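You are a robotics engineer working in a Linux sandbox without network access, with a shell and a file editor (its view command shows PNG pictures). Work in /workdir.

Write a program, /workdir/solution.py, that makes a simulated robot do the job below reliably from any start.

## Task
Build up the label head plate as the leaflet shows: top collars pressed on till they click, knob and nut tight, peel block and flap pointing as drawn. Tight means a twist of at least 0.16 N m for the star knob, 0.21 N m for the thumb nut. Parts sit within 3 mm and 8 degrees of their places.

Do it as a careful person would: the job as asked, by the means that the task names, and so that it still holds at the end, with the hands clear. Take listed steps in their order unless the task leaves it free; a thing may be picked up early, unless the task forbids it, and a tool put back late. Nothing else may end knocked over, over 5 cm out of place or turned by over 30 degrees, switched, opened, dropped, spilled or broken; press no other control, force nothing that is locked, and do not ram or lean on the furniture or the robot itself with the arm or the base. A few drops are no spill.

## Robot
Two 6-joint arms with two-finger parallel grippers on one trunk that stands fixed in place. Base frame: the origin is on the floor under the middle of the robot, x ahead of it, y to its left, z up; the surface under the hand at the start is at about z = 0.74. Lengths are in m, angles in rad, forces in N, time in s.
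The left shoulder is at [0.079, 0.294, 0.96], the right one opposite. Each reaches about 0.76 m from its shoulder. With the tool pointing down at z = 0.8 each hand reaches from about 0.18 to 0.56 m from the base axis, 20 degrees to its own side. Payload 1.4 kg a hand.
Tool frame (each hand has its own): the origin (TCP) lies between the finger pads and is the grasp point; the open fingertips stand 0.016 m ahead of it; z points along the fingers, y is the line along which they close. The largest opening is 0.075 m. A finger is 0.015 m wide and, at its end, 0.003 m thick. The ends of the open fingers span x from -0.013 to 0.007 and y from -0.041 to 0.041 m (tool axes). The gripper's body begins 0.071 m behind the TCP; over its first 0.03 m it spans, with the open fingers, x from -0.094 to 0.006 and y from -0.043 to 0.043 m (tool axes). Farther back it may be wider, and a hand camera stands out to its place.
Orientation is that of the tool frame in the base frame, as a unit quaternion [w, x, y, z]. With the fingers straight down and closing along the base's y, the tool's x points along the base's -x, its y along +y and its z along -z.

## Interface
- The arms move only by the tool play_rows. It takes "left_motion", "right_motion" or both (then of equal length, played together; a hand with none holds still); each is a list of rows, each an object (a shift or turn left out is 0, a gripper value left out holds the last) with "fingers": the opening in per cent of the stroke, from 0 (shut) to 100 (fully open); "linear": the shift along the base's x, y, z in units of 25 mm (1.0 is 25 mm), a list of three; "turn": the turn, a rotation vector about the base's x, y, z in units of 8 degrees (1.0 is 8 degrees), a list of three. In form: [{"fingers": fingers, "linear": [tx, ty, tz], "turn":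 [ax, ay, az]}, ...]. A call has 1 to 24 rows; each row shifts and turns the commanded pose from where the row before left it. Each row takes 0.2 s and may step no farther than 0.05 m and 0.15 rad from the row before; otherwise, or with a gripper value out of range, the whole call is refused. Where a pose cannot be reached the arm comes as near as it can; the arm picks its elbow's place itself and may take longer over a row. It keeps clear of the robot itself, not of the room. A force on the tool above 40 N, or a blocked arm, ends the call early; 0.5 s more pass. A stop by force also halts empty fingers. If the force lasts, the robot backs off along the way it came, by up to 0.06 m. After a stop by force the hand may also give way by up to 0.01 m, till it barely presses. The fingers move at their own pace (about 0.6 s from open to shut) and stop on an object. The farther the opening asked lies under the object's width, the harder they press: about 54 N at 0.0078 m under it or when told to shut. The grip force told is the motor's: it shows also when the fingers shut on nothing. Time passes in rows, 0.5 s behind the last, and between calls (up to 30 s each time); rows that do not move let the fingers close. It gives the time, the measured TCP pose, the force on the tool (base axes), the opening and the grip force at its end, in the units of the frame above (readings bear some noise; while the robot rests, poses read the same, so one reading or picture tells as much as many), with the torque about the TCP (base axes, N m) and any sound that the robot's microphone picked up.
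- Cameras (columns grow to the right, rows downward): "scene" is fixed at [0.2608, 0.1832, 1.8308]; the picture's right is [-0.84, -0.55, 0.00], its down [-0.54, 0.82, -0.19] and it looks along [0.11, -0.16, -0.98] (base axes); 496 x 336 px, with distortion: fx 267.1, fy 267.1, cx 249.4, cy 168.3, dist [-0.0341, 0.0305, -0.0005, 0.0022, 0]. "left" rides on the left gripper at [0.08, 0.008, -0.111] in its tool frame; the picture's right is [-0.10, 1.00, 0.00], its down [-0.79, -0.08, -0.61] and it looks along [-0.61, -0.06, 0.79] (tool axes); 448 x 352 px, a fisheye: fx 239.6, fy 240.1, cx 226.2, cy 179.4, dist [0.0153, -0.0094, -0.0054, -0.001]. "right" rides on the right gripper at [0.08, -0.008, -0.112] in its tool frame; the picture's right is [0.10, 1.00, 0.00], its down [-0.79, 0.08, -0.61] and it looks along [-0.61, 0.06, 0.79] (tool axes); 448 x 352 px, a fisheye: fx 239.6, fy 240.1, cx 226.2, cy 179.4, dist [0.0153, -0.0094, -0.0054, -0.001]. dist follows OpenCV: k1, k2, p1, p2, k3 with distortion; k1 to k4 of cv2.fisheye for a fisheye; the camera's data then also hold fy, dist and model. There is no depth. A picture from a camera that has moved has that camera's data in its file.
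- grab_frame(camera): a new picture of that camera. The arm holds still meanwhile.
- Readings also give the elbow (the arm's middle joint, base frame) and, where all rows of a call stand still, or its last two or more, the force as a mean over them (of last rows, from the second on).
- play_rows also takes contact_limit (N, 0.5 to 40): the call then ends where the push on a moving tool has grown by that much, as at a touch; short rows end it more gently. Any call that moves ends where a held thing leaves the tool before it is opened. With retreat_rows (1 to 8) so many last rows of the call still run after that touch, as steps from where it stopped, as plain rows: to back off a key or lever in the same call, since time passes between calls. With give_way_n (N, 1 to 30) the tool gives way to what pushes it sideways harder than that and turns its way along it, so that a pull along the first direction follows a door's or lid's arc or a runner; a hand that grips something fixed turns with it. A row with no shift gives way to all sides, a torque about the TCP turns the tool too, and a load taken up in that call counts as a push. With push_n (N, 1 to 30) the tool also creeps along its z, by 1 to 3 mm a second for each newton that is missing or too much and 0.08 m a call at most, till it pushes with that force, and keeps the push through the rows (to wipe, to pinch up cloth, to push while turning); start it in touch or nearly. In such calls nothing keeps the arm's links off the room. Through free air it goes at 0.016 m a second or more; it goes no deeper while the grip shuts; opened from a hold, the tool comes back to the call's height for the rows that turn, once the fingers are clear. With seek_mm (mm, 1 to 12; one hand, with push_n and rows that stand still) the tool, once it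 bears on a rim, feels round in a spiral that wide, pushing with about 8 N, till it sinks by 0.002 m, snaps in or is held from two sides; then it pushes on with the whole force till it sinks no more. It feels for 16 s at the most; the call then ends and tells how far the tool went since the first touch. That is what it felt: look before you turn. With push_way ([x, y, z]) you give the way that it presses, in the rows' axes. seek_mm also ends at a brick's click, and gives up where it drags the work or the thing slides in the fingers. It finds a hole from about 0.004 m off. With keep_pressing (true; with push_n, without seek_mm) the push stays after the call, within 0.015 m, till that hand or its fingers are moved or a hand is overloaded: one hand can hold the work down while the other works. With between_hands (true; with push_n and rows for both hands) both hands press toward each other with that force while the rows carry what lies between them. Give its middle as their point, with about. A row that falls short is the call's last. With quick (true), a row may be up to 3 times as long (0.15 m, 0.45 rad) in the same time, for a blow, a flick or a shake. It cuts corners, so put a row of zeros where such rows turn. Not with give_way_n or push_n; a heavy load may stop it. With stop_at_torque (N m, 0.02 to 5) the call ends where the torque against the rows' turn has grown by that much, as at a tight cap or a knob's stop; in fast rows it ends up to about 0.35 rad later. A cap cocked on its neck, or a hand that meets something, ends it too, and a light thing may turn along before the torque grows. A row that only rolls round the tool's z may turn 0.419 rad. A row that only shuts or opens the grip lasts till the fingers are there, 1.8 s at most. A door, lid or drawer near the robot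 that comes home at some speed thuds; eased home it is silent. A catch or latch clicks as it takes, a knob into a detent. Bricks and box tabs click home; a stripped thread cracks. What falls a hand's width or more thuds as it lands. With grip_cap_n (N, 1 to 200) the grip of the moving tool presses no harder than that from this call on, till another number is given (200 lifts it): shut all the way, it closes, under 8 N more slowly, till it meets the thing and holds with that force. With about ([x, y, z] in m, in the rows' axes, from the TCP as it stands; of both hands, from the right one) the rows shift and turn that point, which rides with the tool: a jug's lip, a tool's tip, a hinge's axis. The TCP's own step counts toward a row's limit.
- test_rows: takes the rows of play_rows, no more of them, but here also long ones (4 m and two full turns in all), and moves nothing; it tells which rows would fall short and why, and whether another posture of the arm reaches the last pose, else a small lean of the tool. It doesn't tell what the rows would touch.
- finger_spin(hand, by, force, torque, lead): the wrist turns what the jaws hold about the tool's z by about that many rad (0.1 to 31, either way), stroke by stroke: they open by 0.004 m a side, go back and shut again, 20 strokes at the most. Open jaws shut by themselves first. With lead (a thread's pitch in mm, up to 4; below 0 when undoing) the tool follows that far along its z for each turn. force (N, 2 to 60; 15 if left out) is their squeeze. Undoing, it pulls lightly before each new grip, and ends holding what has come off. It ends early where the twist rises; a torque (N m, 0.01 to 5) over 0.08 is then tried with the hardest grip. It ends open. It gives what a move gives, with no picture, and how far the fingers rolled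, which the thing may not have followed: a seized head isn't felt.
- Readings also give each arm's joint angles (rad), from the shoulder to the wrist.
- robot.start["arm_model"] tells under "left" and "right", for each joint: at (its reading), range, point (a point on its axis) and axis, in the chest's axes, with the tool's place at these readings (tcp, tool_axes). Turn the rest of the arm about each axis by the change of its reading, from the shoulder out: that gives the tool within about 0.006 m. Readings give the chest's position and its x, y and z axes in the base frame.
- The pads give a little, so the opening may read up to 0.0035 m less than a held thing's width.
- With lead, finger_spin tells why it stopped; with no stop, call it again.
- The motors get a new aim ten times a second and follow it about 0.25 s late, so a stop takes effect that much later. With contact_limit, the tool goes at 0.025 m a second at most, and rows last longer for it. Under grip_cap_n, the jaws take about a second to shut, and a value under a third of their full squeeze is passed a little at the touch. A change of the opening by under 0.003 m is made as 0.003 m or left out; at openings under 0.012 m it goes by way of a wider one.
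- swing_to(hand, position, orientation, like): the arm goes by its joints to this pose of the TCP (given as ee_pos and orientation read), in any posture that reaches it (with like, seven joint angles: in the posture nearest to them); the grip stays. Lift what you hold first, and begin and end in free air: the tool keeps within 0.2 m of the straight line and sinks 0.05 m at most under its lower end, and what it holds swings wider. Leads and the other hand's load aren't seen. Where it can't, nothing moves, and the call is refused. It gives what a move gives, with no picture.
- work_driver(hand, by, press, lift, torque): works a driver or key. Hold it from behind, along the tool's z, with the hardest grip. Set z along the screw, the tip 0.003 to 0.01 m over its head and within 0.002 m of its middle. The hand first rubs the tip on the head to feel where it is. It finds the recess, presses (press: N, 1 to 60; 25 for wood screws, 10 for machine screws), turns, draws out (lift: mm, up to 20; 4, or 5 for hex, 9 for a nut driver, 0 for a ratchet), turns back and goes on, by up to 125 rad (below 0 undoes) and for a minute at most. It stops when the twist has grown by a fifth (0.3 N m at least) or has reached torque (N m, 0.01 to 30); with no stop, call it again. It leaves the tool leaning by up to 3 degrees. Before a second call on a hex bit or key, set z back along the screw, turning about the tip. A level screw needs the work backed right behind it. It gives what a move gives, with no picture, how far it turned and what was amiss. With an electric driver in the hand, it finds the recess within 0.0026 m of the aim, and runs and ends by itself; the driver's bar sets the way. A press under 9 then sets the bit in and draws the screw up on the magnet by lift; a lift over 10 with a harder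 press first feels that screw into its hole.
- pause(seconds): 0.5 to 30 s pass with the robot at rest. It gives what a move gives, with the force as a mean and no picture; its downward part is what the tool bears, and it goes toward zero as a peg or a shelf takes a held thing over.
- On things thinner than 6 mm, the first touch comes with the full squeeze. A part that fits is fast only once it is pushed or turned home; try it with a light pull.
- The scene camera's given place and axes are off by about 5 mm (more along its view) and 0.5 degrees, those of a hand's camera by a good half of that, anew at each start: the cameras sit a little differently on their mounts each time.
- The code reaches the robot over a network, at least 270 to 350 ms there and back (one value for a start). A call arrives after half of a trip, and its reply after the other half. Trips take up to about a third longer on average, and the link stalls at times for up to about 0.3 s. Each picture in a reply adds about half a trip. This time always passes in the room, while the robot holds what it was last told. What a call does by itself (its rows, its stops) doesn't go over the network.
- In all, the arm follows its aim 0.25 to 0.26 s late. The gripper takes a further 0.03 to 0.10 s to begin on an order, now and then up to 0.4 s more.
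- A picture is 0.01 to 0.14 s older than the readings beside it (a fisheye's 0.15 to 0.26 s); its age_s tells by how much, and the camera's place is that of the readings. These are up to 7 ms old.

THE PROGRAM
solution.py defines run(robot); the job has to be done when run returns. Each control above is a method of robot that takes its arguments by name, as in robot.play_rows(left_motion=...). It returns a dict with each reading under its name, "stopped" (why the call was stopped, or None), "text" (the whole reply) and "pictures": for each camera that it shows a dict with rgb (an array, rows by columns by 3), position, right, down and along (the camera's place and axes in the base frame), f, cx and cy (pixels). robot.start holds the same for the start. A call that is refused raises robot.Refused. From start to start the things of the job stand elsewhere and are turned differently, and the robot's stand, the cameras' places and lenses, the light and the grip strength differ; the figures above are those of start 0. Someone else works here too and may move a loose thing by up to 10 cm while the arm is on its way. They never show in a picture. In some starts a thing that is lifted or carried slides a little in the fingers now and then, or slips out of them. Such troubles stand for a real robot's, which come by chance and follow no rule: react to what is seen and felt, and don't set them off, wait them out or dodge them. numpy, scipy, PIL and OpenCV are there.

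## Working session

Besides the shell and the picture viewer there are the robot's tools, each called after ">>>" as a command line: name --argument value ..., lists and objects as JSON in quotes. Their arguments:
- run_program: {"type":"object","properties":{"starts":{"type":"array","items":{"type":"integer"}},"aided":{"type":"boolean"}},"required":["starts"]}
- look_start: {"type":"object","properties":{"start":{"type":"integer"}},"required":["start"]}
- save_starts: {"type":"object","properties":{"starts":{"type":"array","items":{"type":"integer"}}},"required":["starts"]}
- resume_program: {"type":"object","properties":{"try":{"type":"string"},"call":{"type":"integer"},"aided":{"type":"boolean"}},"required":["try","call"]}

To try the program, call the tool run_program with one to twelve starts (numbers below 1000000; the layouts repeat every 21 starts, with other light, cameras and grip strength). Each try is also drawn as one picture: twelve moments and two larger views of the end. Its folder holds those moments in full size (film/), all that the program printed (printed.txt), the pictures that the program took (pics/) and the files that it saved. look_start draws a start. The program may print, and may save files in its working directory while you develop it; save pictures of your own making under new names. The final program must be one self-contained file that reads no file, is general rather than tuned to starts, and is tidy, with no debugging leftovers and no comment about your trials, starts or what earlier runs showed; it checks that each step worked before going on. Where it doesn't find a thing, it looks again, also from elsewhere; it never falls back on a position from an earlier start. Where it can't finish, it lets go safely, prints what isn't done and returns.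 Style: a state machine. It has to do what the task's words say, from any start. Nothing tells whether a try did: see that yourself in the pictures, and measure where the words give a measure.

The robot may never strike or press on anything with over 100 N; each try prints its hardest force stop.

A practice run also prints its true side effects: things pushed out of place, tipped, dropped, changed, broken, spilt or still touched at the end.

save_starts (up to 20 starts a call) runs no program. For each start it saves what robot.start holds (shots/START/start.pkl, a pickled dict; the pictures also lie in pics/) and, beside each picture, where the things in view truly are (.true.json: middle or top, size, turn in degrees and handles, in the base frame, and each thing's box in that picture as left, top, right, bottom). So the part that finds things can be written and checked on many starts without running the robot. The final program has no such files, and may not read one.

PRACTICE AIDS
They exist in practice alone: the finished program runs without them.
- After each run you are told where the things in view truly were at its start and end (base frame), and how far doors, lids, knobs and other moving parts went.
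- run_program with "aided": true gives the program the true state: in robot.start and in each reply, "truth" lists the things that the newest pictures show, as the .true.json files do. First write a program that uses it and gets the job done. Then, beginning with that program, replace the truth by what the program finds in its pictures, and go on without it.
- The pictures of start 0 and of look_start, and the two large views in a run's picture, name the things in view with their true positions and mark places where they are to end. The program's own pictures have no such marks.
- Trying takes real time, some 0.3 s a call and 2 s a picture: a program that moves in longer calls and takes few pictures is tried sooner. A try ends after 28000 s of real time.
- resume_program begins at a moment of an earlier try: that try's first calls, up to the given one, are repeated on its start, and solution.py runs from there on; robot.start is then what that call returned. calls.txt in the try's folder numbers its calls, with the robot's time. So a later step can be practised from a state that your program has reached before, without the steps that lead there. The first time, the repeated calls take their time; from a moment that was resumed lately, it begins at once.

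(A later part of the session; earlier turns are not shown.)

```bash
cd /workdir; cat src/00_head.py src/10_geometry.py src/20_belief.py src/30_shapes.py
```

```text
"""Builds up the label head plate in the order of its leaflet."""

import collections
import enum
import itertools
import math

import cv2
import numpy as np
from scipy.ndimage import gaussian_filter1d
from scipy.spatial import ConvexHull
from scipy.spatial.transform import Rotation

# ----------------------------------------------------------------------------------------------
# Geometry
# ----------------------------------------------------------------------------------------------

MM = 0.001
DEG = math.pi / 180
UP = np.array([0.0, 0.0, 1.0])
TOOL_DOWN = np.diag([-1.0, 1.0, -1.0])


def rotation(vector):
    return cv2.Rodrigues(np.asarray(vector, float))[0]


def rotation_vector(matrix):
    return Rotation.from_matrix(matrix).as_rotvec()


def wrap(angle, period=2 * math.pi):
    return (angle + period / 2) % period - period / 2


def unit(vectors):
    return vectors / np.maximum(np.linalg.norm(vectors, axis=-1, keepdims=True), 1e-12)


def direction(angle):
    return np.array([math.cos(angle), math.sin(angle), 0.0])


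def bearing(vector):
    return math.atan2(vector[1], vector[0])


def angle_between(first, second):
    return math.acos(np.clip(unit(first) @ unit(second), -1, 1))


class Pose:
    """A rigid placement: rotation matrix R and position p."""

    def __init__(self, R, p):
        self.R, self.p = np.array(R, float), np.array(p, float)

    @classmethod
    def level(cls, position, yaw=0.0):
        return cls(rotation(UP * yaw), position)

    @classmethod
    def tool(cls, position, heading, tilt=0.0):
        """Fingers down, their tips leaning by tilt towards heading, the camera on the other side."""
        return cls(rotation(UP * heading) @ rotation([0, -tilt, 0]) @ TOOL_DOWN, position)

    def __matmul__(self, other):
        return Pose(self.R @ other.R, self.R @ other.p + self.p)

    def inverse(self):
        return Pose(self.R.T, -self.R.T @ self.p)

    def apply(self, points):
        return np.asarray(points) @ self.R.T + self.p

    def local(self, points):
        return (np.asarray(points) - self.p) @ self.R

    def shifted(self, shift):
        return Pose(self.R, self.p + shift)

    def raised(self, height):
        return self.shifted(UP * height)

    def turned(self, point, angle):
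        """Turned about the vertical through the point."""
        return Pose.level(point, angle) @ self.shifted(-point)

    def nudged(self, twist):
        return Pose(rotation(twist[3:]) @ self.R, self.p + twist[:3])

    def twist_to(self, other):
        return np.r_[other.p - self.p, rotation_vector(other.R @ self.R.T)]

    @property
    def yaw(self):
        return bearing(self.R[:, 0])

    @property
    def lean(self):
        return angle_between(self.R[:, 2], UP)


class Solid:
    """A convex volume around the given corners."""

    def __init__(self, corners):
        self.corners = np.asarray(corners, float)
        planes = np.unique(ConvexHull(self.corners).equations.round(6), axis=0)
        self.normals, self.offsets = planes[:, :3], planes[:, 3]

    def distance(self, points):
        """A lower bound of each point's distance; negative inside."""
        return (points @ self.normals.T + self.offsets).max(axis=-1)

    def hides(self, eye, points, margin):
        """Whether the volume, grown by margin, lies between the eye and each point."""
        start = self.normals @ eye + self.offsets - margin
        slope = (points - eye) @ self.normals.T
        crossing = -start / np.where(np.abs(slope) < 1e-12, 1e-12, slope)
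        enter = np.where(slope < 0, crossing, 0.0).max(axis=-1)
        leave = np.where(slope >= 0, crossing, 1.0).min(axis=-1)
        return np.maximum(enter, 0.0) < np.minimum(leave, 1.0)


class Chain:
    """Nominal kinematics of one arm: a turret, three parallel pitch joints, a yaw and a roll."""

    JOINTS = [0, 1, 3, 4, 5, 6]

    def __init__(self, model, chest):
        self.zero = np.array(model["at"])[self.JOINTS]
        self.limits = np.array(model["range"])[self.JOINTS]
        self.points = chest.apply(np.array(model["point"])[self.JOINTS])
        self.axes = unit(np.array(model["axis"])[self.JOINTS] @ chest.R.T)
        axes = Rotation.from_matrix(np.array(model["tool_axes"]).T).as_matrix()
        self.tool = chest @ Pose(axes, model["tcp"])
        self.base = self.points[0]
        self.outward = np.cross(self.axes[1], UP)
        wrist = self.points[5] + self.axes[5] * ((self.points[4] - self.points[5]) @ self.axes[5])
        self.wrist_in_tool = self.tool.local(wrist)
        flat = [complex((p - self.base) @ self.outward, p[2]) for p in (*self.points[1:4], wrist)]
        self.shoulder = flat[0]
        self.links = np.diff(flat)
        self.wrist_zero = self._wrist_angles(self.tool.R, self.outward)

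    def frames(self, joints):
        """The tool's pose, and each joint's point and axis."""
        link, points, axes = Pose(np.eye(3), np.zeros(3)), [], []
        for point, axis, angle in zip(self.points, self.axes, joints - self.zero):
            points.append(link.apply(point))
            axes.append(link.R @ axis)
            turn = rotation(axis * angle)
            link = link @ Pose(turn, point - turn @ point)
        return link @ self.tool, np.array(points), np.array(axes)

    def forward(self, joints):
        return self.frames(joints)[0]

    @staticmethod
    def _wrist_angles(R, outward):
        """Pitch, sideways swing and roll of the tool relative to the arm's plane."""
        across = np.cross(UP, outward)
        along = R[:, 2]
        return np.array([math.atan2(along @ outward, -along[2]),
                         math.asin(np.clip(along @ across, -1, 1)),
                         math.atan2(R[:, 0] @ across, R[:, 1] @ across)])

    def solve(self, pose):
        """Elbow-up joint angles for a pose, and the stretch that is left (below 0: out of reach)."""
        wrist = pose.apply(self.wrist_in_tool) - self.base * [1, 1, 0]
        outward = unit(wrist * [1, 1, 0])
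        pitch, swing, roll = self._wrist_angles(pose.R, outward) - self.wrist_zero
        span = complex(wrist @ outward, wrist[2]) - self.shoulder - self.links[2] * np.exp(1j * pitch)
        upper, fore = np.abs(self.links[:2])
        spare = upper + fore - abs(span)
        rise = math.acos(np.clip((upper ** 2 + abs(span) ** 2 - fore ** 2) / (2 * upper * abs(span)), -1, 1))
        upper_link = span / abs(span) * np.exp(1j * rise) * upper
        first = np.angle(upper_link / self.links[0])
        second = np.angle((span - upper_link) / self.links[1])
        signs = np.sign([self.axes[0] @ UP, -1, -1, -1, self.axes[4] @ self.outward,
                         self.axes[5] @ self.tool.R[:, 2]])
        change = [wrap(bearing(outward) - bearing(self.outward)), first, second - first, pitch - second,
                  swing, roll]
        joints = self.zero + signs * change
        joints[5] = wrap(joints[5])
        return joints, spare

    def limited(self, joints):
        return np.clip(joints, self.limits[:, 0] + 2.5 * DEG, self.limits[:, 1] - 2.5 * DEG)

    def room(self, joints):
        """The least angle to a joint's stop."""
        return min((joints - self.limits[:, 0]).min(), (self.limits[:, 1] - joints).min())


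# ----------------------------------------------------------------------------------------------
# Belief: one Kalman filter over the arms' calibration and the poses of all things
# ----------------------------------------------------------------------------------------------

def spread(across, vertical, lean, yaw):
    """Standard deviations of a pose, given in mm and degrees."""
    return np.array([across * MM, across * MM, vertical * MM, lean * DEG, lean * DEG, yaw * DEG])


class Variable:
    """Six numbers of the belief: a Pose or a vector."""

    def __init__(self, value, slot):
        self.value, self.slot = value, slot

    def set(self, origin, change):
        self.value = origin.nudged(change) if isinstance(origin, Pose) else origin + change


class Belief:
    def __init__(self):
        self.variables = []
        self.covariance = np.zeros((0, 0))

    def new(self, value, sigma):
        size = len(self.covariance)
        variable = Variable(value, slice(size, size + 6))
        self.variables.append(variable)
        self.covariance = np.pad(self.covariance, (0, 6))
        self.loosen(variable, sigma)
        return variable

    def loosen(self, variable, sigma):
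        self.covariance[variable.slot, variable.slot] += np.diag(np.square(sigma))

    def fade(self, variable, kept, sigma):
        """Keeps only a share of each number's past; the rest is new and unknown by sigma."""
        self.covariance[variable.slot] *= kept[:, None]
        self.covariance[:, variable.slot] *= kept
        self.loosen(variable, sigma * np.sqrt(1 - kept ** 2))

    def reset(self, variable, value, sigma):
        variable.value = value
        self.fade(variable, np.zeros(6), sigma)

    def redefine(self, variable, function, inputs):
        """Makes the variable stand for a pose that is a function of other variables."""
        jacobian = self.jacobian(function, inputs)
        variable.value = function()
        self.covariance[variable.slot] = jacobian @ self.covariance
        self.covariance[:, variable.slot] = self.covariance @ jacobian.T

    def jacobian(self, function, inputs, step=1e-5):
        jacobian, pose = np.zeros((6, len(self.covariance))), function()
        for variable in inputs:
            origin = variable.value
            for column, change in enumerate(np.eye(6) * step, variable.slot.start):
                variable.set(origin, change)
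                jacobian[:, column] = pose.twist_to(function()) / step
            variable.value = origin
        return jacobian

    def uncertainty(self, function, inputs):
        jacobian = self.jacobian(function, inputs)
        return jacobian @ self.covariance @ jacobian.T

    def fuse(self, function, inputs, measured, information, slope=np.zeros(6)):
        """Takes in a measurement of a pose, whose cost is quadratic in the twist from `measured`."""
        origins = [variable.value for variable in self.variables]
        change = np.zeros(len(self.covariance))
        for _ in range(2):
            jacobian = self.jacobian(function, inputs)
            shared = self.covariance @ jacobian.T
            gain = shared @ np.linalg.inv(np.eye(6) + information @ jacobian @ shared)
            change = -gain @ (slope + information @ (measured.twist_to(function()) - jacobian @ change))
            for variable, origin in zip(self.variables, origins):
                variable.set(origin, change[variable.slot])
        self.covariance -= gain @ information @ shared.T
        self.covariance = (self.covariance + self.covariance.T) / 2


class Thing:
    """A rigid thing that stands free, sits on another thing or is held by an arm."""

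    def __init__(self, shape, belief):
        self.shape, self.belief = shape, belief
        self.variable = belief.new(Pose.level(np.zeros(3)), np.zeros(6))
        self.parent = None
        self.found = False

    @property
    def pose(self):
        return self.parent.pose @ self.variable.value if self.parent else self.variable.value

    @property
    def inputs(self):
        return {self.variable} | (self.parent.inputs if self.parent else set())

    def put(self, pose, sigma, parent=None):
        self.parent, self.found = parent, True
        self.belief.reset(self.variable, pose, sigma)

    def attach(self, parent):
        """Hands the thing over to another parent, right where it is."""
        if parent:
            self.belief.redefine(self.variable, lambda: parent.pose.inverse() @ self.pose,
                                 self.inputs | parent.inputs)
        else:
            self.belief.redefine(self.variable, lambda: self.pose, self.inputs)
        self.parent = parent

    def loosen(self, sigma):
        self.belief.loosen(self.variable, sigma)

    def constrain(self, pose, sigma):
        """Takes in what is known of the pose in the parent's frame; an infinite sigma leaves it open."""
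        self.belief.fuse(lambda: self.variable.value, {self.variable}, pose, np.diag(1 / np.square(sigma)))


# ----------------------------------------------------------------------------------------------
# Shapes (sizes in mm; a part's origin is under the middle of its hole, the plate's on its top face)
# ----------------------------------------------------------------------------------------------

TABLE = 0.740
TRAY_FLOOR = TABLE + 4 * MM
TRAY_RIM = TABLE + 14 * MM
PLATE_TOP = TABLE + 15 * MM
TIPPED = 7 * DEG


def circle(diameter, x=0.0, y=0.0, sides=28):
    angles = np.arange(sides) * 2 * math.pi / sides
    return np.c_[np.cos(angles), np.sin(angles)] * diameter / 2 / math.cos(math.pi / sides) + [x, y]


def star(radius, swell, lobes, sides=40):
    angles = np.arange(sides) * 2 * math.pi / sides
    return np.c_[np.cos(angles), np.sin(angles)] * (radius + swell * np.cos(lobes * angles))[:, None]


def rectangle(length, width, x=0.0, y=0.0):
    return np.array([[-1, -1], [1, -1], [1, 1], [-1, 1]]) * [length / 2, width / 2] + [x, y]


def at_height(points, height):
    return np.c_[points[:, :2], np.full(len(points), height)]


def trace(corners, spacing):
    """Evenly spaced points on a counter-clockwise polygon, with their outward normals."""
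    points, normals = [], []
    for start, end in zip(corners, np.roll(corners, -1, axis=0)):
        count = max(1, round(np.linalg.norm(end - start) / spacing))
        points += [start + (end - start) * (k + 0.5) / count for k in range(count)]
        normals += [np.cross(unit(end - start), UP)] * count
    return np.array(points), np.array(normals)


def ring_edges(points, normals, soft):
    return points, normals, np.cross(UP, normals), np.full(len(points), soft)


class Prism(Solid):
    def __init__(self, outline, low, high, bevel=0.0, spacing=2.5):
        outline = np.asarray(outline, float) * MM
        self.low, self.high, self.bevel = low * MM, high * MM, bevel * MM
        self.top = at_height(outline, self.high)
        super().__init__(np.r_[self.top, at_height(outline, self.low)])
        self.rim, self.outward = trace(self.top, spacing * MM)
        self.side_normals = np.cross(unit(np.roll(self.top, -1, axis=0) - self.top), UP)
        self.levels = np.arange(self.low + spacing * MM, self.high - spacing * MM / 2, spacing * MM)

    def edges(self, eye, creases):
        """Points, outward normals and tangents of the edges that show, and which are bevels seen face on."""
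        found = []
        for level, way in ((self.high, UP), (self.low, -UP)):
            rim = at_height(self.rim, level)
            frontal, above = ((eye - rim) * self.outward).sum(axis=1), (eye - rim) @ way
            side, end, bevel = frontal > 0, above > 0, frontal + above > 0
            outline = rim - self.bevel * np.where((bevel != end)[:, None], self.outward, way)
            middle = rim - self.bevel * (self.outward + way) / 2
            found += [ring_edges(outline[side != end], self.outward[side != end], False),
                      ring_edges(middle[side & end & creases], self.outward[side & end & creases], True)]
        front = ((eye - self.top) * self.side_normals).sum(axis=1) > 0
        for k in np.flatnonzero(front != np.roll(front, 1)):
            count = len(self.levels)
            normal = unit(self.side_normals[k] + self.side_normals[k - 1])
            found.append((np.c_[np.tile(self.top[k, :2], (count, 1)), self.levels],
                          np.tile(normal, (count, 1)), np.tile(UP, (count, 1)), np.zeros(count, bool)))
        return map(np.concatenate, zip(*found))


class Shape:
    """Prisms with holes in their underside, and the same in their top unless `top_holes` are given. It looks the
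    same after a turn by `period`, and upside down if `reversible`. `colour` is its brightness, warmth and
    greenness relative to the table."""

    def __init__(self, name, prisms, holes=(), top_holes=None, period=0.0, colour=None, reversible=False, extras=()):
        self.name, self.prisms, self.period, self.colour = name, prisms, period * DEG, colour
        self.reversible, self.oblong = reversible, period == 360
        self.solids = prisms + list(extras)
        self.height = max(prism.high for prism in prisms)
        ends = (holes, 0.0), (holes if top_holes is None else top_holes, self.height - prisms[-1].bevel / 2)
        self.bottom_holes, self.top_holes = ([ring_edges(*trace(at_height(hole * MM, level), 2 * MM), True)
                                              for hole in outlines] for outlines, level in ends)
        self.corners = np.vstack([solid.corners for solid in self.solids])
        self.surface = np.vstack([at_height(prism.rim[::2], level) for prism in self.solids
                                  for level in np.arange(prism.high, max(prism.low, -MM), -10 * MM)])
        self.middle = (self.corners.min(axis=0) + self.corners.max(axis=0)) / 2
        self.radius = np.linalg.norm(self.corners[:, :2], axis=1).max()

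    def underside(self, pose):
        return pose.apply(self.corners)[:, 2].min()

    def lying(self, attitude, point):
        """The pose in which the shape, turned to this attitude, rests on the point."""
        pose = Pose(attitude, point - attitude @ self.middle)
        return pose.raised(point[2] - self.underside(pose))

    def level_attitudes(self, step, flipped=False):
        """The upright attitudes whose outlines differ by about `step`, and if asked those upside down."""
        period = math.pi if self is PLATE else self.period
        yaws = np.linspace(0, period, max(1, round(period / max(step / self.radius, 6 * DEG))), False)
        rolls = [0, math.pi][:1 + (flipped and not self.reversible)]
        return Rotation.from_euler("ZX", list(itertools.product(yaws, rolls))).as_matrix()

    def tipped_attitudes(self):
        """A grid of the other ways in which it may come to lie."""
        if self.oblong:
            return Rotation.from_euler("ZYX", list(itertools.product(
                range(0, 360, round(0.6 / self.radius)), (-12, 0, 12), range(0, 180 if self.reversible else 360, 45))),
                degrees=True).as_matrix()
        return Rotation.from_euler("ZXZ", [
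            (yaw, lean, spin) for lean in range(18, 91 if self.reversible else 163, 18)
            for yaw in np.linspace(0, 360, 1 + round(20 * math.sin(lean * DEG)), False)
            for spin in ((0, 24, 48) if self is STAR_KNOB else (0,))], degrees=True).as_matrix()

    def edges(self, eye):
        found = self.top_holes * bool(eye[2] > self.height) + self.bottom_holes * bool(eye[2] < 0)
        for prism in self.prisms:
            points, normals, tangents, soft = prism.edges(eye, self is not PLATE)
            shown = np.ones(len(points), bool)
            for other in self.solids:
                if other is not prism:
                    beside = at_height(points + normals * MM, 0) + UP * np.clip(
                        points[:, 2:], prism.low + MM, prism.high - MM)
                    shown &= ~other.hides(eye, points, -0.2 * MM) & (other.distance(beside) > 0)
            found.append((points[shown], normals[shown], tangents[shown], soft[shown]))
        return map(np.concatenate, zip(*found))


POSTS = [(-118, 46), (-78, -42), (-22, 46)]
PIN, STUD, FLAP_POST, SHAFT = (-4, -44), (50, -44), (116, -44), (92, 42)
DIGITS = [(-91.2, 28.8), (-51.3, -61.1), (4.8, 27.4)]

PLATE = Shape("plate", [Prism(rectangle(300, 170), -10, 0, spacing=5)], period=360, extras=[
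    *(Prism(circle(10, *post, sides=8), 0, 53) for post in POSTS),
    Prism(circle(8, *PIN, sides=8), 0, 25.5), Prism(circle(8, *STUD, sides=8), 0, 33),
    Prism(rectangle(8, 8, *FLAP_POST), 0, 29.5),
    Prism(rectangle(12, 12, *SHAFT), 0, 33), Prism(circle(8, *SHAFT, sides=8), 33, 53)])
FLAT_COLLAR = Shape("flat collar", [Prism(circle(36.2), 0, 12, bevel=0.5)], [circle(10.6, sides=16)],
                    colour=(0.72, 0.08, -0.09), reversible=True)
GUIDE_ROLLER = Shape("guide roller", [Prism(circle(23), 0, 26, bevel=0.5)], [circle(10.6, sides=16)],
                     colour=(-1.05, 0.04, -0.09), reversible=True)
CLIP_COLLAR = Shape("clip-on collar", [Prism(circle(36), 0, 5), Prism(circle(22), 5, 19, bevel=0.6)],
                    [circle(10.6, sides=16)], [], colour=(0.55, 0.08, -0.09))
DRIVE_ROLLER = Shape("drive roller", [Prism(circle(44), 0, 34)], [rectangle(13, 13)],
                     period=90, colour=(0.0, -0.41, -0.01), reversible=True)
CLAMP_DISC = Shape("clamp disc", [Prism(circle(34.3), 0, 9, bevel=0.65)], [circle(8.8, sides=16)],
                   colour=(0.36, 0.06, -0.08), reversible=True)
STAR_KNOB = Shape("star knob", [Prism(circle(18), 0, 8), Prism(star(17, 2, 5), 8, 19, bevel=0.55)],
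                  [circle(9, sides=16)], [circle(11.3, sides=16)], period=72, colour=(-0.75, 0.07, -0.09))
PEEL_BLOCK = Shape("peel block",
                   [Prism([(-18, -12.25), (89.5, -12.25), (89.5, -6), (68, 12.25), (-18, 12.25)], 0, 18)],
                   [circle(8.4, sides=16), circle(8.4, 54, sides=16)], period=360, colour=(0.04, 0.10, -0.09))
THUMB_NUT = Shape("thumb nut", [Prism(circle(16), 0, 6), Prism(circle(27.3), 6, 16)], [circle(9, sides=16)],
                  colour=(-0.18, 0.46, 0.02))
FLAP = Shape("flap", [Prism(rectangle(40.5, 3, 30.25), 1, 25), Prism(circle(21.9), 0, 26, bevel=0.5)],
             [rectangle(8.5, 8.5)], period=360, colour=(0.15, 0.25, -0.11), reversible=True)

FINGER = np.array([(7, 0, 16), (7, 3, 16), (-5, 0, 16), (-5, 3, 16), (7, 25, -54), (7, 25, -70), (7, 0, -70),
                   (-60, 0, -60), (-60, 25, -60), (-20, 0, -3)]) * MM
FINGERS = [Solid(FINGER), Solid(FINGER * [1, -1, 1])]
PALM = Solid(np.array([(x, y, z) for x in (-94, 8) for y in (-62, 62) for z in (-64, -170)]) * MM)
HAND_CAMERA = Solid(np.array([(x, y, z) for x in (62, 100) for y in (-22, 22) for z in (-102, -140)]) * MM)
PAD = np.array([0, 0, 10]) * MM


def hand_solids(tool, gap):
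    half = tool.R[:, 1] * gap / 2
    return [(FINGERS[0], tool.shifted(half)), (FINGERS[1], tool.shifted(-half)), (PALM, tool)]


def grip_at(point, heading, tilt=0.0):
    """The tool's pose with the ends of its pads on both sides of the point."""
    tool = Pose.tool(point, heading, tilt)
    return tool.shifted(-tool.R @ PAD)


class Grip:
    """Where a shape is taken, what the opening then reads, the headings that suit it (None: any), and how
    high the fingertips stay over its underside."""

    def __init__(self, x, height, width, headings=None, clearance=1.5):
        self.point, self.width, self.clearance = np.array([x, 0, height]) * MM, width * MM, clearance * MM
        self.headings = headings and np.array(headings) * DEG


GRIPS = {FLAT_COLLAR: Grip(0, 8, 34.3), GUIDE_ROLLER: Grip(0, 17, 21.5), CLIP_COLLAR: Grip(0, 15, 20.8, clearance=8.5),
         DRIVE_ROLLER: Grip(0, 22, 42.8), CLAMP_DISC: Grip(0, 7.5, 32), STAR_KNOB: Grip(0, 13, 34.4),
         PEEL_BLOCK: Grip(27, 11, 23.6, [0, 180]), THUMB_NUT: Grip(0, 11, 26.5),
         FLAP: Grip(0, 16, 20.8, [0, 180, 12, -12, 160, -160, 144, -144])}


def tipped_grip(shape, pose, skew):
    """A level grip across the widest prism of a tipped part, turned from square by `skew` degrees."""
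    prism = max(shape.prisms, key=lambda prism: np.ptp(prism.top[:, 1]))
    heading = skew + bearing(pose.R[:, 0 if shape.oblong else 2]) / DEG
    closing = direction((heading + 90) * DEG) @ pose.R
    heading -= pose.yaw / DEG * shape.oblong
    spans = shape.corners @ closing
    grip = Grip(GRIPS[shape].point[0] / MM, (prism.low + prism.high) / 2 / MM, np.ptp(spans) / MM - 1.5,
                [heading, heading + 180] if shape.oblong or pose.lean < math.pi - TIPPED else None, 2.0)
    grip.point += closing * ((spans.min() + spans.max()) / 2 - grip.point @ closing)
    return grip


class Step:
    """One step of the leaflet. The part meets posts at the heights `entries`, slides down to `rest`
    and ends at `seat`. `yaws` are the turns on the plate that are right (None: any)."""

    def __init__(self, shape, place, entries, seat, rest=None, yaws=None, square=False, clicks=False, twist=None):
        self.shape, self.place, self.entries = shape, np.array([*place, 0]) * MM, np.array(entries) * MM
        self.seat, self.rest = seat * MM, (seat if rest is None else rest) * MM
        self.any_yaw = yaws is None
        self.yaws = np.array(range(0, 360, 10) if yaws is None else yaws) * DEG
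        self.square, self.clicks, self.twist = square, clicks, twist

    def on_plate(self, height, yaw=0.0):
        return Pose.level(self.place + UP * height, yaw)


THREAD_PITCH = 1.25 * MM
LEAFLET = [*(Step(FLAT_COLLAR, post, [53], 0) for post in POSTS),
           *(Step(GUIDE_ROLLER, post, [53], 12) for post in POSTS),
           *(Step(CLIP_COLLAR, post, [53], 38, rest=39, clicks=True) for post in POSTS),
           Step(DRIVE_ROLLER, SHAFT, [53, 33], 0, yaws=[0, 90, 180, 270], square=True),
           Step(CLAMP_DISC, SHAFT, [53], 34),
           Step(STAR_KNOB, SHAFT, [53], 43, rest=51, twist=0.16),
           Step(PEEL_BLOCK, PIN, [33, 25.5], 0, yaws=[0]),
           Step(THUMB_NUT, STUD, [33], 18, rest=25, twist=0.21),
           Step(FLAP, FLAP_POST, [29.5], 0, yaws=[0], square=True)]
```

```bash
cd /workdir; cat src/40_vision.py
```

```text
# ----------------------------------------------------------------------------------------------
# Vision: fitting a shape's edges to a hand camera's picture
# ----------------------------------------------------------------------------------------------

FIT_FLOOR = np.diag(np.square(spread(0.15, 0.3, 0.05, 0.05)))
VIEW_DOUBT = np.diag(np.square(spread(0.8, 0.8, 1, 1)))
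SIZE_DOUBT = 0.07
PATCH = np.array([[0, 0, 0], [2, 0, 0], [-2, 0, 0], [0, 2, 0], [0, -2, 0]]) * MM
PLATE_CONTRAST = np.array([-0.6, 1.35, -0.4])


def camera_pose(picture):
    axes = np.column_stack([picture["right"], picture["down"], picture["along"]])
    return Pose(Rotation.from_matrix(axes).as_matrix(), picture["position"])


def is_table(colours):
    return (colours @ [-1.0, 2.0, -1.0] > 0.055 * (colours.sum(axis=-1) + 20)) & (colours[..., 1] > colours[..., 0])


class View:
    """One fisheye picture. Points are given in the camera's frame."""

    def __init__(self, arm, picture):
        self.arm = arm
        self.image = np.asarray(picture["rgb"], np.float32)
        self.focal = np.array([picture["f"], picture["fy"]])
        self.centre = np.array([picture["cx"], picture["cy"]])
        self.warp = np.r_[1.0, picture["dist"]][::-1]
        self.joints, self.gap = arm.joints, arm.gap
        colours = cv2.blur(self.image, (5, 5))[::4, ::4].reshape(-1, 3)
        self.table_colour = np.median(colours[is_table(colours)] if is_table(colours).any() else colours, axis=0)

    @property
    def camera(self):
        """Where the picture was taken, by all that is known now."""
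        return self.arm.pose_at(self.joints) @ self.arm.mount.value

    def project(self, points):
        off_axis = np.maximum(np.hypot(points[..., 0], points[..., 1]), 1e-9)
        angle = np.minimum(np.arctan2(off_axis, points[..., 2]), 1.3)
        scale = angle * np.polyval(self.warp, angle ** 2) / off_axis
        return points[..., :2] * scale[..., None] * self.focal + self.centre

    def sample(self, pixels):
        grid = pixels.astype(np.float32).reshape(len(pixels), -1, 2)
        colours = cv2.remap(self.image, grid, None, cv2.INTER_LINEAR, borderMode=cv2.BORDER_REPLICATE)
        return colours.reshape(*pixels.shape[:-1], 3)

    def colour_miss(self, colours, shape):
        """How unlike the shape's colour the colours are; up to 1 counts as alike."""
        red, green, blue = np.moveaxis(np.log((colours + 5) / (self.table_colour + 5)), -1, 0)
        seen = np.stack([(red + green + blue) / 3, (red - blue) / 2, (2 * green - red - blue) / 4], axis=-1)
        leeway = [0.6, 0.1 + 0.3 * abs(shape.colour[1]), 0.08]
        return np.linalg.norm((seen - shape.colour) / leeway, axis=-1)

    def framed(self, pixels, border=4):
        size = np.array(self.image.shape[1::-1])
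        inside = ((pixels > border) & (pixels < size - 1 - border)).all(axis=-1)
        return inside & (np.linalg.norm((pixels - self.centre) / self.focal, axis=-1) < 1.0)

    def shows(self, points, things=(), margin=1.5 * MM):
        """Whether each point is in the picture, with neither the hand nor the things before it."""
        shown = self.framed(self.project(points))
        solids = hand_solids(self.arm.mount.value.inverse(), self.gap)
        to_camera = self.camera.inverse()
        solids += [(solid, pose) for thing in things for pose in [to_camera @ thing.pose]
                   for solid in thing.shape.solids]
        for solid, pose in solids:
            shown &= ~solid.hides(pose.local(np.zeros(3)), pose.local(points), margin)
        return shown

    def find_edges(self, pixels, normals, soft, reach, contrast):
        """How far along its normal the likeliest edge lies from each pixel, and how strong it is.

        A soft edge may show as a step or as a line."""
        steps = np.arange(-reach - 3, reach + 3.1, 0.5)
        sideways = normals[:, None, None, ::-1] * [1, -1] * np.array([-1.0, 0.0, 1.0])[:, None]
        lines = pixels[:, None, None] + normals[:, None, None] * steps[:, None, None] + sideways
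        colours = self.sample(lines).mean(axis=2)
        change = 2 * gaussian_filter1d(colours, 1.5, axis=1, order=1)
        strength = np.linalg.norm(change, axis=2) / math.sqrt(3) if contrast is None else change @ contrast
        if soft.any():
            slope, curve = (gaussian_filter1d(colours[soft], 2.0, axis=1, order=k, truncate=6) for k in (1, 2))
            strength[soft] = 2 * np.sqrt((slope ** 2 + (1.6 * curve) ** 2).mean(axis=2))
        before, middle, after = strength[:, 5:-7], strength[:, 6:-6], strength[:, 7:-5]
        peaks = np.where((middle >= before) & (middle > after), np.maximum(middle, 0), 0)
        best = np.arange(len(pixels)), (np.sqrt(peaks) / (1 + (steps[6:-6] / reach) ** 2)).argmax(axis=1)
        bend = np.minimum(before[best] - 2 * middle[best] + after[best], -1e-6)
        return steps[6:-6][best[1]] + np.clip(0.25 * (before[best] - after[best]) / bend, -0.5, 0.5), peaks[best]


class Fit:
    """The pose of a shape in the camera's frame that suits both the picture and a prior guess."""

    def __init__(self, view, shape, guess, covariance, reaches, others=(), may_lean=False):
        self.view, self.shape, self.pose = view, shape, guess
        self.turns = np.eye(3) if may_lean or shape is PLATE else np.outer(*[view.camera.R[2]] * 2)
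        self.information, self.slope = np.zeros((6, 6)), np.zeros(6)
        self.count, self.share, self.quality, self.surprise = 0, 0.0, 0.0, 0.0
        for reach in reaches:
            if not self._match(reach, others):
                self.quality = 0.0
                return
            for _ in range(3):
                self._weigh(0.12 * reach + 0.05)
                away = guess.twist_to(self.pose)
                goal = covariance @ np.linalg.solve(np.eye(6) + self.information @ covariance,
                                                    self.information @ away - self.slope)
                self.pose = guess.nudged(goal)
        misses = self._weigh(0.4)
        away = guess.twist_to(self.pose)
        self.surprise = math.sqrt(away @ np.linalg.solve(covariance + self.doubt, away))
        self.quality = np.average(self.strong & (np.abs(misses) < 0.8 + 0.5 * self.soft), weights=1 - 0.6 * self.soft)

    def _match(self, reach, others):
        points, outward, tangents, soft = self.shape.edges(self.pose.local(np.zeros(3)))
        shown = self.view.shows(self.pose.apply(points), others)
        self.expected = shown.sum()
        if self.shape is PLATE and reach < 3 and shown.any():
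            within, beyond = (self.view.sample(self.view.project(self.pose.apply(points + side * outward)[:, None] + PATCH))
                              .mean(axis=1) for side in (-7 * MM, 7 * MM))
            shown &= is_table(beyond) & (is_table(within) | ((beyond - within) @ PLATE_CONTRAST > 12))
        self.count, self.share = shown.sum(), shown.mean()
        if self.count < 12:
            return False
        self.points, self.soft = points[shown], soft[shown]
        pixels, beside, ahead = (self.view.project(self.pose.apply(self.points + offset * 0.1 * MM))
                                 for offset in (0, outward[shown], tangents[shown]))
        self.normals = unit(ahead - pixels)[:, ::-1] * [1, -1]
        self.normals *= np.sign(((beside - pixels) * self.normals).sum(axis=1))[:, None]
        contrast = PLATE_CONTRAST if self.shape is PLATE else None
        offsets, strength = self.view.find_edges(pixels, self.normals, self.soft, reach, contrast)
        self.edges = pixels + self.normals * offsets[:, None]
        self.strong = (strength > 2.0) & self.view.framed(self.edges)
        self.trust = self.strong * strength / (strength + 4.0) * (1 - 0.6 * self.soft)
        return True

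    def _weigh(self, scale):
        points = self.pose.apply(self.points)
        misses, *moved = (((self.view.project(points + shift) - self.edges) * self.normals).sum(axis=1)
                          for shift in (0, *np.eye(3) * 1e-5))
        gradient = (np.column_stack(moved) - misses[:, None]) / 1e-5
        rows = np.c_[gradient, np.cross(points - self.pose.p, gradient) @ self.turns]
        weights = self.trust / (scale ** 2 + misses ** 2)
        self.information, self.slope = rows.T @ (rows * weights[:, None]), rows.T @ (misses * weights)
        return misses

    @property
    def doubt(self):
        """The error that more edge points would not lessen, most of it in the distance told by size."""
        depth = np.r_[self.pose.p * np.linalg.norm(self.pose.p), np.zeros(3)] * SIZE_DOUBT
        return FIT_FLOOR + np.outer(depth, depth) * (self.shape is not PLATE)

    @property
    def colour_miss(self):
        inner = self.pose.apply(0.75 * self.points + 0.25 * self.shape.middle)
        return self.view.colour_miss(np.median(self.view.sample(self.view.project(inner)), axis=0), self.shape)

    @property
    def good(self):
        if self.shape is PLATE:
            return self.quality > 0.86 and self.count > max(25, 0.35 * self.expected)
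        return self.quality > 0.5 and self.colour_miss < 1

    @property
    def plausible(self):
        """Good enough for a part that is known to be near: shade or glare may have changed its colour."""
        return self.quality > 0.5 and self.colour_miss < 1.8

    def fuse_into(self, thing):
        arm = self.view.arm
        damping = np.linalg.inv(np.eye(6) + self.information @ self.doubt)
        thing.belief.fuse(lambda: arm.camera.inverse() @ thing.pose, thing.inputs | arm.camera_inputs,
                          self.pose, damping @ self.information, damping @ self.slope)


def fit_near(view, shape, guess, covariance, others=(), may_lean=False):
    """Fits a shape near a pose in the camera's frame, searching as widely as that pose is unsure."""
    shift, turn = (math.sqrt(np.trace(block)) for block in (covariance[:3, :3], covariance[3:, 3:]))
    blur = (shift + turn * shape.radius / 2) / np.linalg.norm(guess.p) * view.focal[0]
    reaches = [reach for reach in (30, 20, 12, 7, 4) if reach < 2.5 * blur] + [2.5, 2]
    return Fit(view, shape, guess, covariance, reaches, others, may_lean)


def in_camera_axes(view, sigma, frame=None):
    """The covariance of a pose with these standard deviations along a frame's axes, or else the table's."""
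    axes = np.kron(np.eye(2), view.camera.R.T @ (frame.pose.R if frame else np.eye(3)))
    return axes @ np.diag(np.square(sigma)) @ axes.T


def fit_thing(view, thing, others=(), slack=np.zeros(6)):
    """Fits a thing where it is believed to be, or as far from there as the slack allows."""
    def relative():
        return view.arm.camera.inverse() @ thing.pose

    covariance = thing.belief.uncertainty(relative, thing.inputs | view.arm.camera_inputs)
    covariance += in_camera_axes(view, slack, thing.parent)
    return fit_near(view, thing.shape, relative(), covariance, others, slack[4] > 0 or thing.pose.lean > TIPPED)


class Overhead:
    """A picture's edges, redrawn on a level plane and sorted by their direction."""

    DIRECTIONS = 16

    def __init__(self, view, height, pitch, half, contrast=None):
        self.view, self.camera, self.height, self.pitch = view, view.camera, height, pitch
        self.size = 2 * round(half / pitch)
        self.corner = self.camera.p[:2] - half
        cells = np.moveaxis(np.mgrid[:self.size, :self.size], 0, -1)
        points = self.camera.local(self.points(cells.reshape(-1, 2)))
        self.image = cv2.GaussianBlur(view.sample(view.project(points).reshape(cells.shape)), (0, 0), 0.8)
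        self.shown = view.shows(points, margin=3 * MM).reshape(self.size, self.size)
        slopes = np.stack(np.gradient(self.image, axis=(0, 1)), axis=-1) * 100 / view.table_colour.mean()
        self.edges = []
        for angle in np.arange(self.DIRECTIONS) * 2 * math.pi / self.DIRECTIONS:
            along, across = (slopes @ direction(angle + turn)[:2] for turn in (0, math.pi / 2))
            if contrast is None:
                strength = (np.linalg.norm(along, axis=-1) - np.linalg.norm(across, axis=-1)) / math.sqrt(3)
            else:
                strength = along @ contrast - np.abs(across @ contrast)
            strength = np.maximum(cv2.dilate(strength.astype(np.float32), np.ones((3, 3))), 0) ** 2
            self.edges.append(np.where(self.shown, strength / (strength + 6), 0.2).astype(np.float32))

    def points(self, cells):
        return at_height(self.corner + cells * self.pitch, self.height)

    def match(self, shape, pose, reach):
        """How well the shape's edges agree with the picture when it is shifted by up to `reach` cells."""
        eye = self.camera.p
        points, outward, tangents, _ = shape.edges(pose.local(eye))
        chosen = np.linspace(0, len(points) - 1, min(len(points), 48)).astype(int)
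        rays = [pose.apply(points[chosen] + offset * MM) - eye for offset in (0, outward[chosen], tangents[chosen])]
        cells, beside, ahead = (((eye + ray * (self.height - eye[2]) / ray[:, 2:])[:, :2] - self.corner) / self.pitch
                                for ray in rays)
        normals = (ahead - cells)[:, ::-1] * [1, -1]
        normals *= np.sign(((beside - cells) * normals).sum(axis=1))[:, None]
        kinds = np.round(np.arctan2(normals[:, 1], normals[:, 0]) / (2 * math.pi) * self.DIRECTIONS).astype(int)
        cells = np.round(cells).astype(int) - reach
        side = 2 * reach + 1
        if cells.min() < 0 or cells.max() + side > self.size:
            return np.zeros((side, side))
        return sum(self.edges[kind][i:i + side, j:j + side] for kind, (i, j) in zip(kinds, cells)) / len(cells)

    def tiles(self, shape, side, centre, radius):
        """The middles of those squares around the centre in which the shape's colour shows."""
        alike = ((self.view.colour_miss(self.image, shape) < 1) & self.shown).astype(np.float32)
        share = cv2.blur(alike, (round(side / self.pitch),) * 2, borderType=cv2.BORDER_CONSTANT)
        grid = np.mgrid[-8:9, -8:9].reshape(2, -1).T * side
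        middles = centre[:2] + grid[np.linalg.norm(grid, axis=1) < radius]
        cells = np.clip((middles - self.corner) / self.pitch, 0, self.size - 1).astype(int)
        return middles[share[cells[:, 0], cells[:, 1]] > 0.01]

    def guesses(self, shape, middles, side, count, attitudes=None):
        """The likeliest poses, with their scores, in the squares with these middles; upright ones by default."""
        if attitudes is None:
            attitudes = shape.level_attitudes(4 * self.pitch)
        reach, found = math.ceil(side / 2 / self.pitch), []
        for middle, attitude in itertools.product(at_height(middles, TRAY_FLOOR), attitudes):
            pose = shape.lying(attitude, middle)
            scores = self.match(shape, pose, reach)
            shift = (np.array(np.unravel_index(scores.argmax(), scores.shape)) - reach) * self.pitch
            found.append((scores.max(), pose.shifted(np.r_[shift, 0])))
        best = []
        for score, pose in sorted(found, key=lambda item: -item[0]):
            if len(best) < count and all(np.linalg.norm(pose.p - other.p) > 6 * self.pitch
                                         or pose.R[:, 2] @ other.R[:, 2] < 0.85 for _, other in best):
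                best.append((score, pose))
        return best


def digit_contrast(view, pose):
    """The contrast of the faintest post number that a plate at this pose would show."""
    patch = np.mgrid[-3:4, -3:4].reshape(2, -1).T * 2.0
    patches = [pose.apply(at_height((patch + digit) * MM, 0)) for digit in DIGITS]
    greys = [view.sample(view.project(points)).mean(axis=1) for points in patches if view.shows(points).all()]
    if len(greys) < 2:
        return 0.0
    return min(np.percentile(grey, 88) - np.percentile(grey, 10) for grey in greys) / view.table_colour.mean()


def sight_plate(view, others=(), expected_yaw=None):
    """Finds the plate anywhere in a picture. Its numbers tell its ends apart, unless its yaw is expected."""
    overhead = Overhead(view, PLATE_TOP, 4 * MM, 0.6, PLATE_CONTRAST)
    camera, half_turn = view.camera, Pose.level(np.zeros(3), math.pi)
    covariance = in_camera_axes(view, spread(8, 2, 0.5, 3) if view.arm.calibrated else spread(8, 10, 3, 3))
    for _, guess in overhead.guesses(PLATE, camera.p[None], 0.5, 3):
        fit = fit_near(view, PLATE, camera.inverse() @ guess.raised(PLATE_TOP - guess.p[2]), covariance, others)
        if fit.quality < 0.88 or fit.share < 0.55 or fit.count < 0.7 * fit.expected:
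            continue
        ways = [fit.pose, fit.pose @ half_turn]
        if expected_yaw is None:
            right = [digit_contrast(view, way) > 0.3 for way in ways]
        else:
            right = [abs(wrap((camera @ way).yaw - expected_yaw)) < 60 * DEG for way in ways]
        if sum(right) == 1:
            return fit_near(view, PLATE, ways[right.index(True)], covariance / 9, others)
    return None


def sight_parts(view, floor_at, centre, radius):
    """Fits of the upright parts around the centre; where several shapes suit one place, the best wins."""
    overhead, camera, rated = Overhead(view, TRAY_FLOOR + 10 * MM, 1.25 * MM, 0.36), view.camera, []
    covariance = in_camera_axes(view, spread(2, 1.5, 0, 5))
    for shape in GRIPS:
        middles = overhead.tiles(shape, 0.06, centre, radius)
        for score, guess in overhead.guesses(shape, middles, 0.06, 8):
            guess = guess.raised(floor_at(view, shape, guess) - TRAY_FLOOR)
            if score > 0.55:
                fit = fit_near(view, shape, camera.inverse() @ guess, covariance)
                if fit.good and fit.share > 0.7 and fit.quality + score > 1.35:
                    rated.append((fit.quality + 0.5 * score - 0.3 * fit.colour_miss, fit))
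    fits = []
    for _, fit in sorted(rated, key=lambda item: -item[0]):
        if not any(overlap(fit.shape, camera @ fit.pose, other.shape, camera @ other.pose) for other in fits):
            fits.append(fit)
    return fits


def suspects(view, floor_at, shape, centre, radius):
    """Rough poses at which the shape may lie around the centre, whichever way up."""
    overhead = Overhead(view, TRAY_FLOOR + 10 * MM, 1.25 * MM, 0.36)
    middles = overhead.tiles(shape, 0.09, centre, radius)
    for count, attitudes in ((10, shape.level_attitudes(5 * MM, True)), (30, shape.tipped_attitudes())):
        for score, pose in overhead.guesses(shape, middles, 0.09, count, attitudes):
            ray = overhead.camera.p - pose.apply(shape.middle)
            if score > 0.42:
                yield pose.shifted(ray / ray[2] * (floor_at(view, shape, pose) - TRAY_FLOOR))


def fit_across(views, shape, pose, others):
    """Fits a shape to several pictures, free to lean unless it is level. Gives a rating of about 1, and the pose."""
    level = abs(pose.R[2, 2]) > 0.9999
    depth = np.r_[unit(pose.p - views[0].camera.p) * 12 * MM, np.zeros(3)]
    covariance = np.diag(np.square(spread(3, 3, 0.1 if level else 9, 6))) + np.outer(depth, depth)
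    for _ in range(2):
        ratings = []
        for view in views:
            camera = view.camera
            axes = np.kron(np.eye(2), camera.R)
            fit = fit_near(view, shape, camera.inverse() @ pose, axes.T @ (covariance + VIEW_DOUBT) @ axes, others, not level)
            if fit.share > 0.45 and fit.count >= 12:
                ratings.append(fit.quality - 0.3 * max(0.0, fit.colour_miss - 0.7))
                if ratings[0] < 0.5:
                    return 0.0, pose
                information = axes @ np.linalg.solve(np.eye(6) + fit.information @ fit.doubt, fit.information) @ axes.T
                pose = pose.nudged(covariance @ np.linalg.solve(covariance + VIEW_DOUBT, pose.twist_to(camera @ fit.pose)))
                covariance = np.linalg.inv(np.linalg.inv(covariance)
                                           + np.linalg.solve(np.eye(6) + information @ VIEW_DOUBT, information))
        if len(ratings) < min(2, len(views)):
            return 0.0, pose
        covariance = covariance + VIEW_DOUBT
    return np.mean(ratings) + 0.06 * level, pose


def overlap(shape, pose, other_shape, other_pose):
    """Whether two shapes, seen from above, claim the same place."""
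    outline, other = pose.apply(shape.surface)[:, :2], other_pose.apply(other_shape.surface)[:, :2]
    hulls = [cv2.convexHull((points / MM).astype(np.float32)) for points in (outline, other)]
    return cv2.intersectConvexConvex(*hulls)[0] > 0.35 * min(map(cv2.contourArea, hulls))
```

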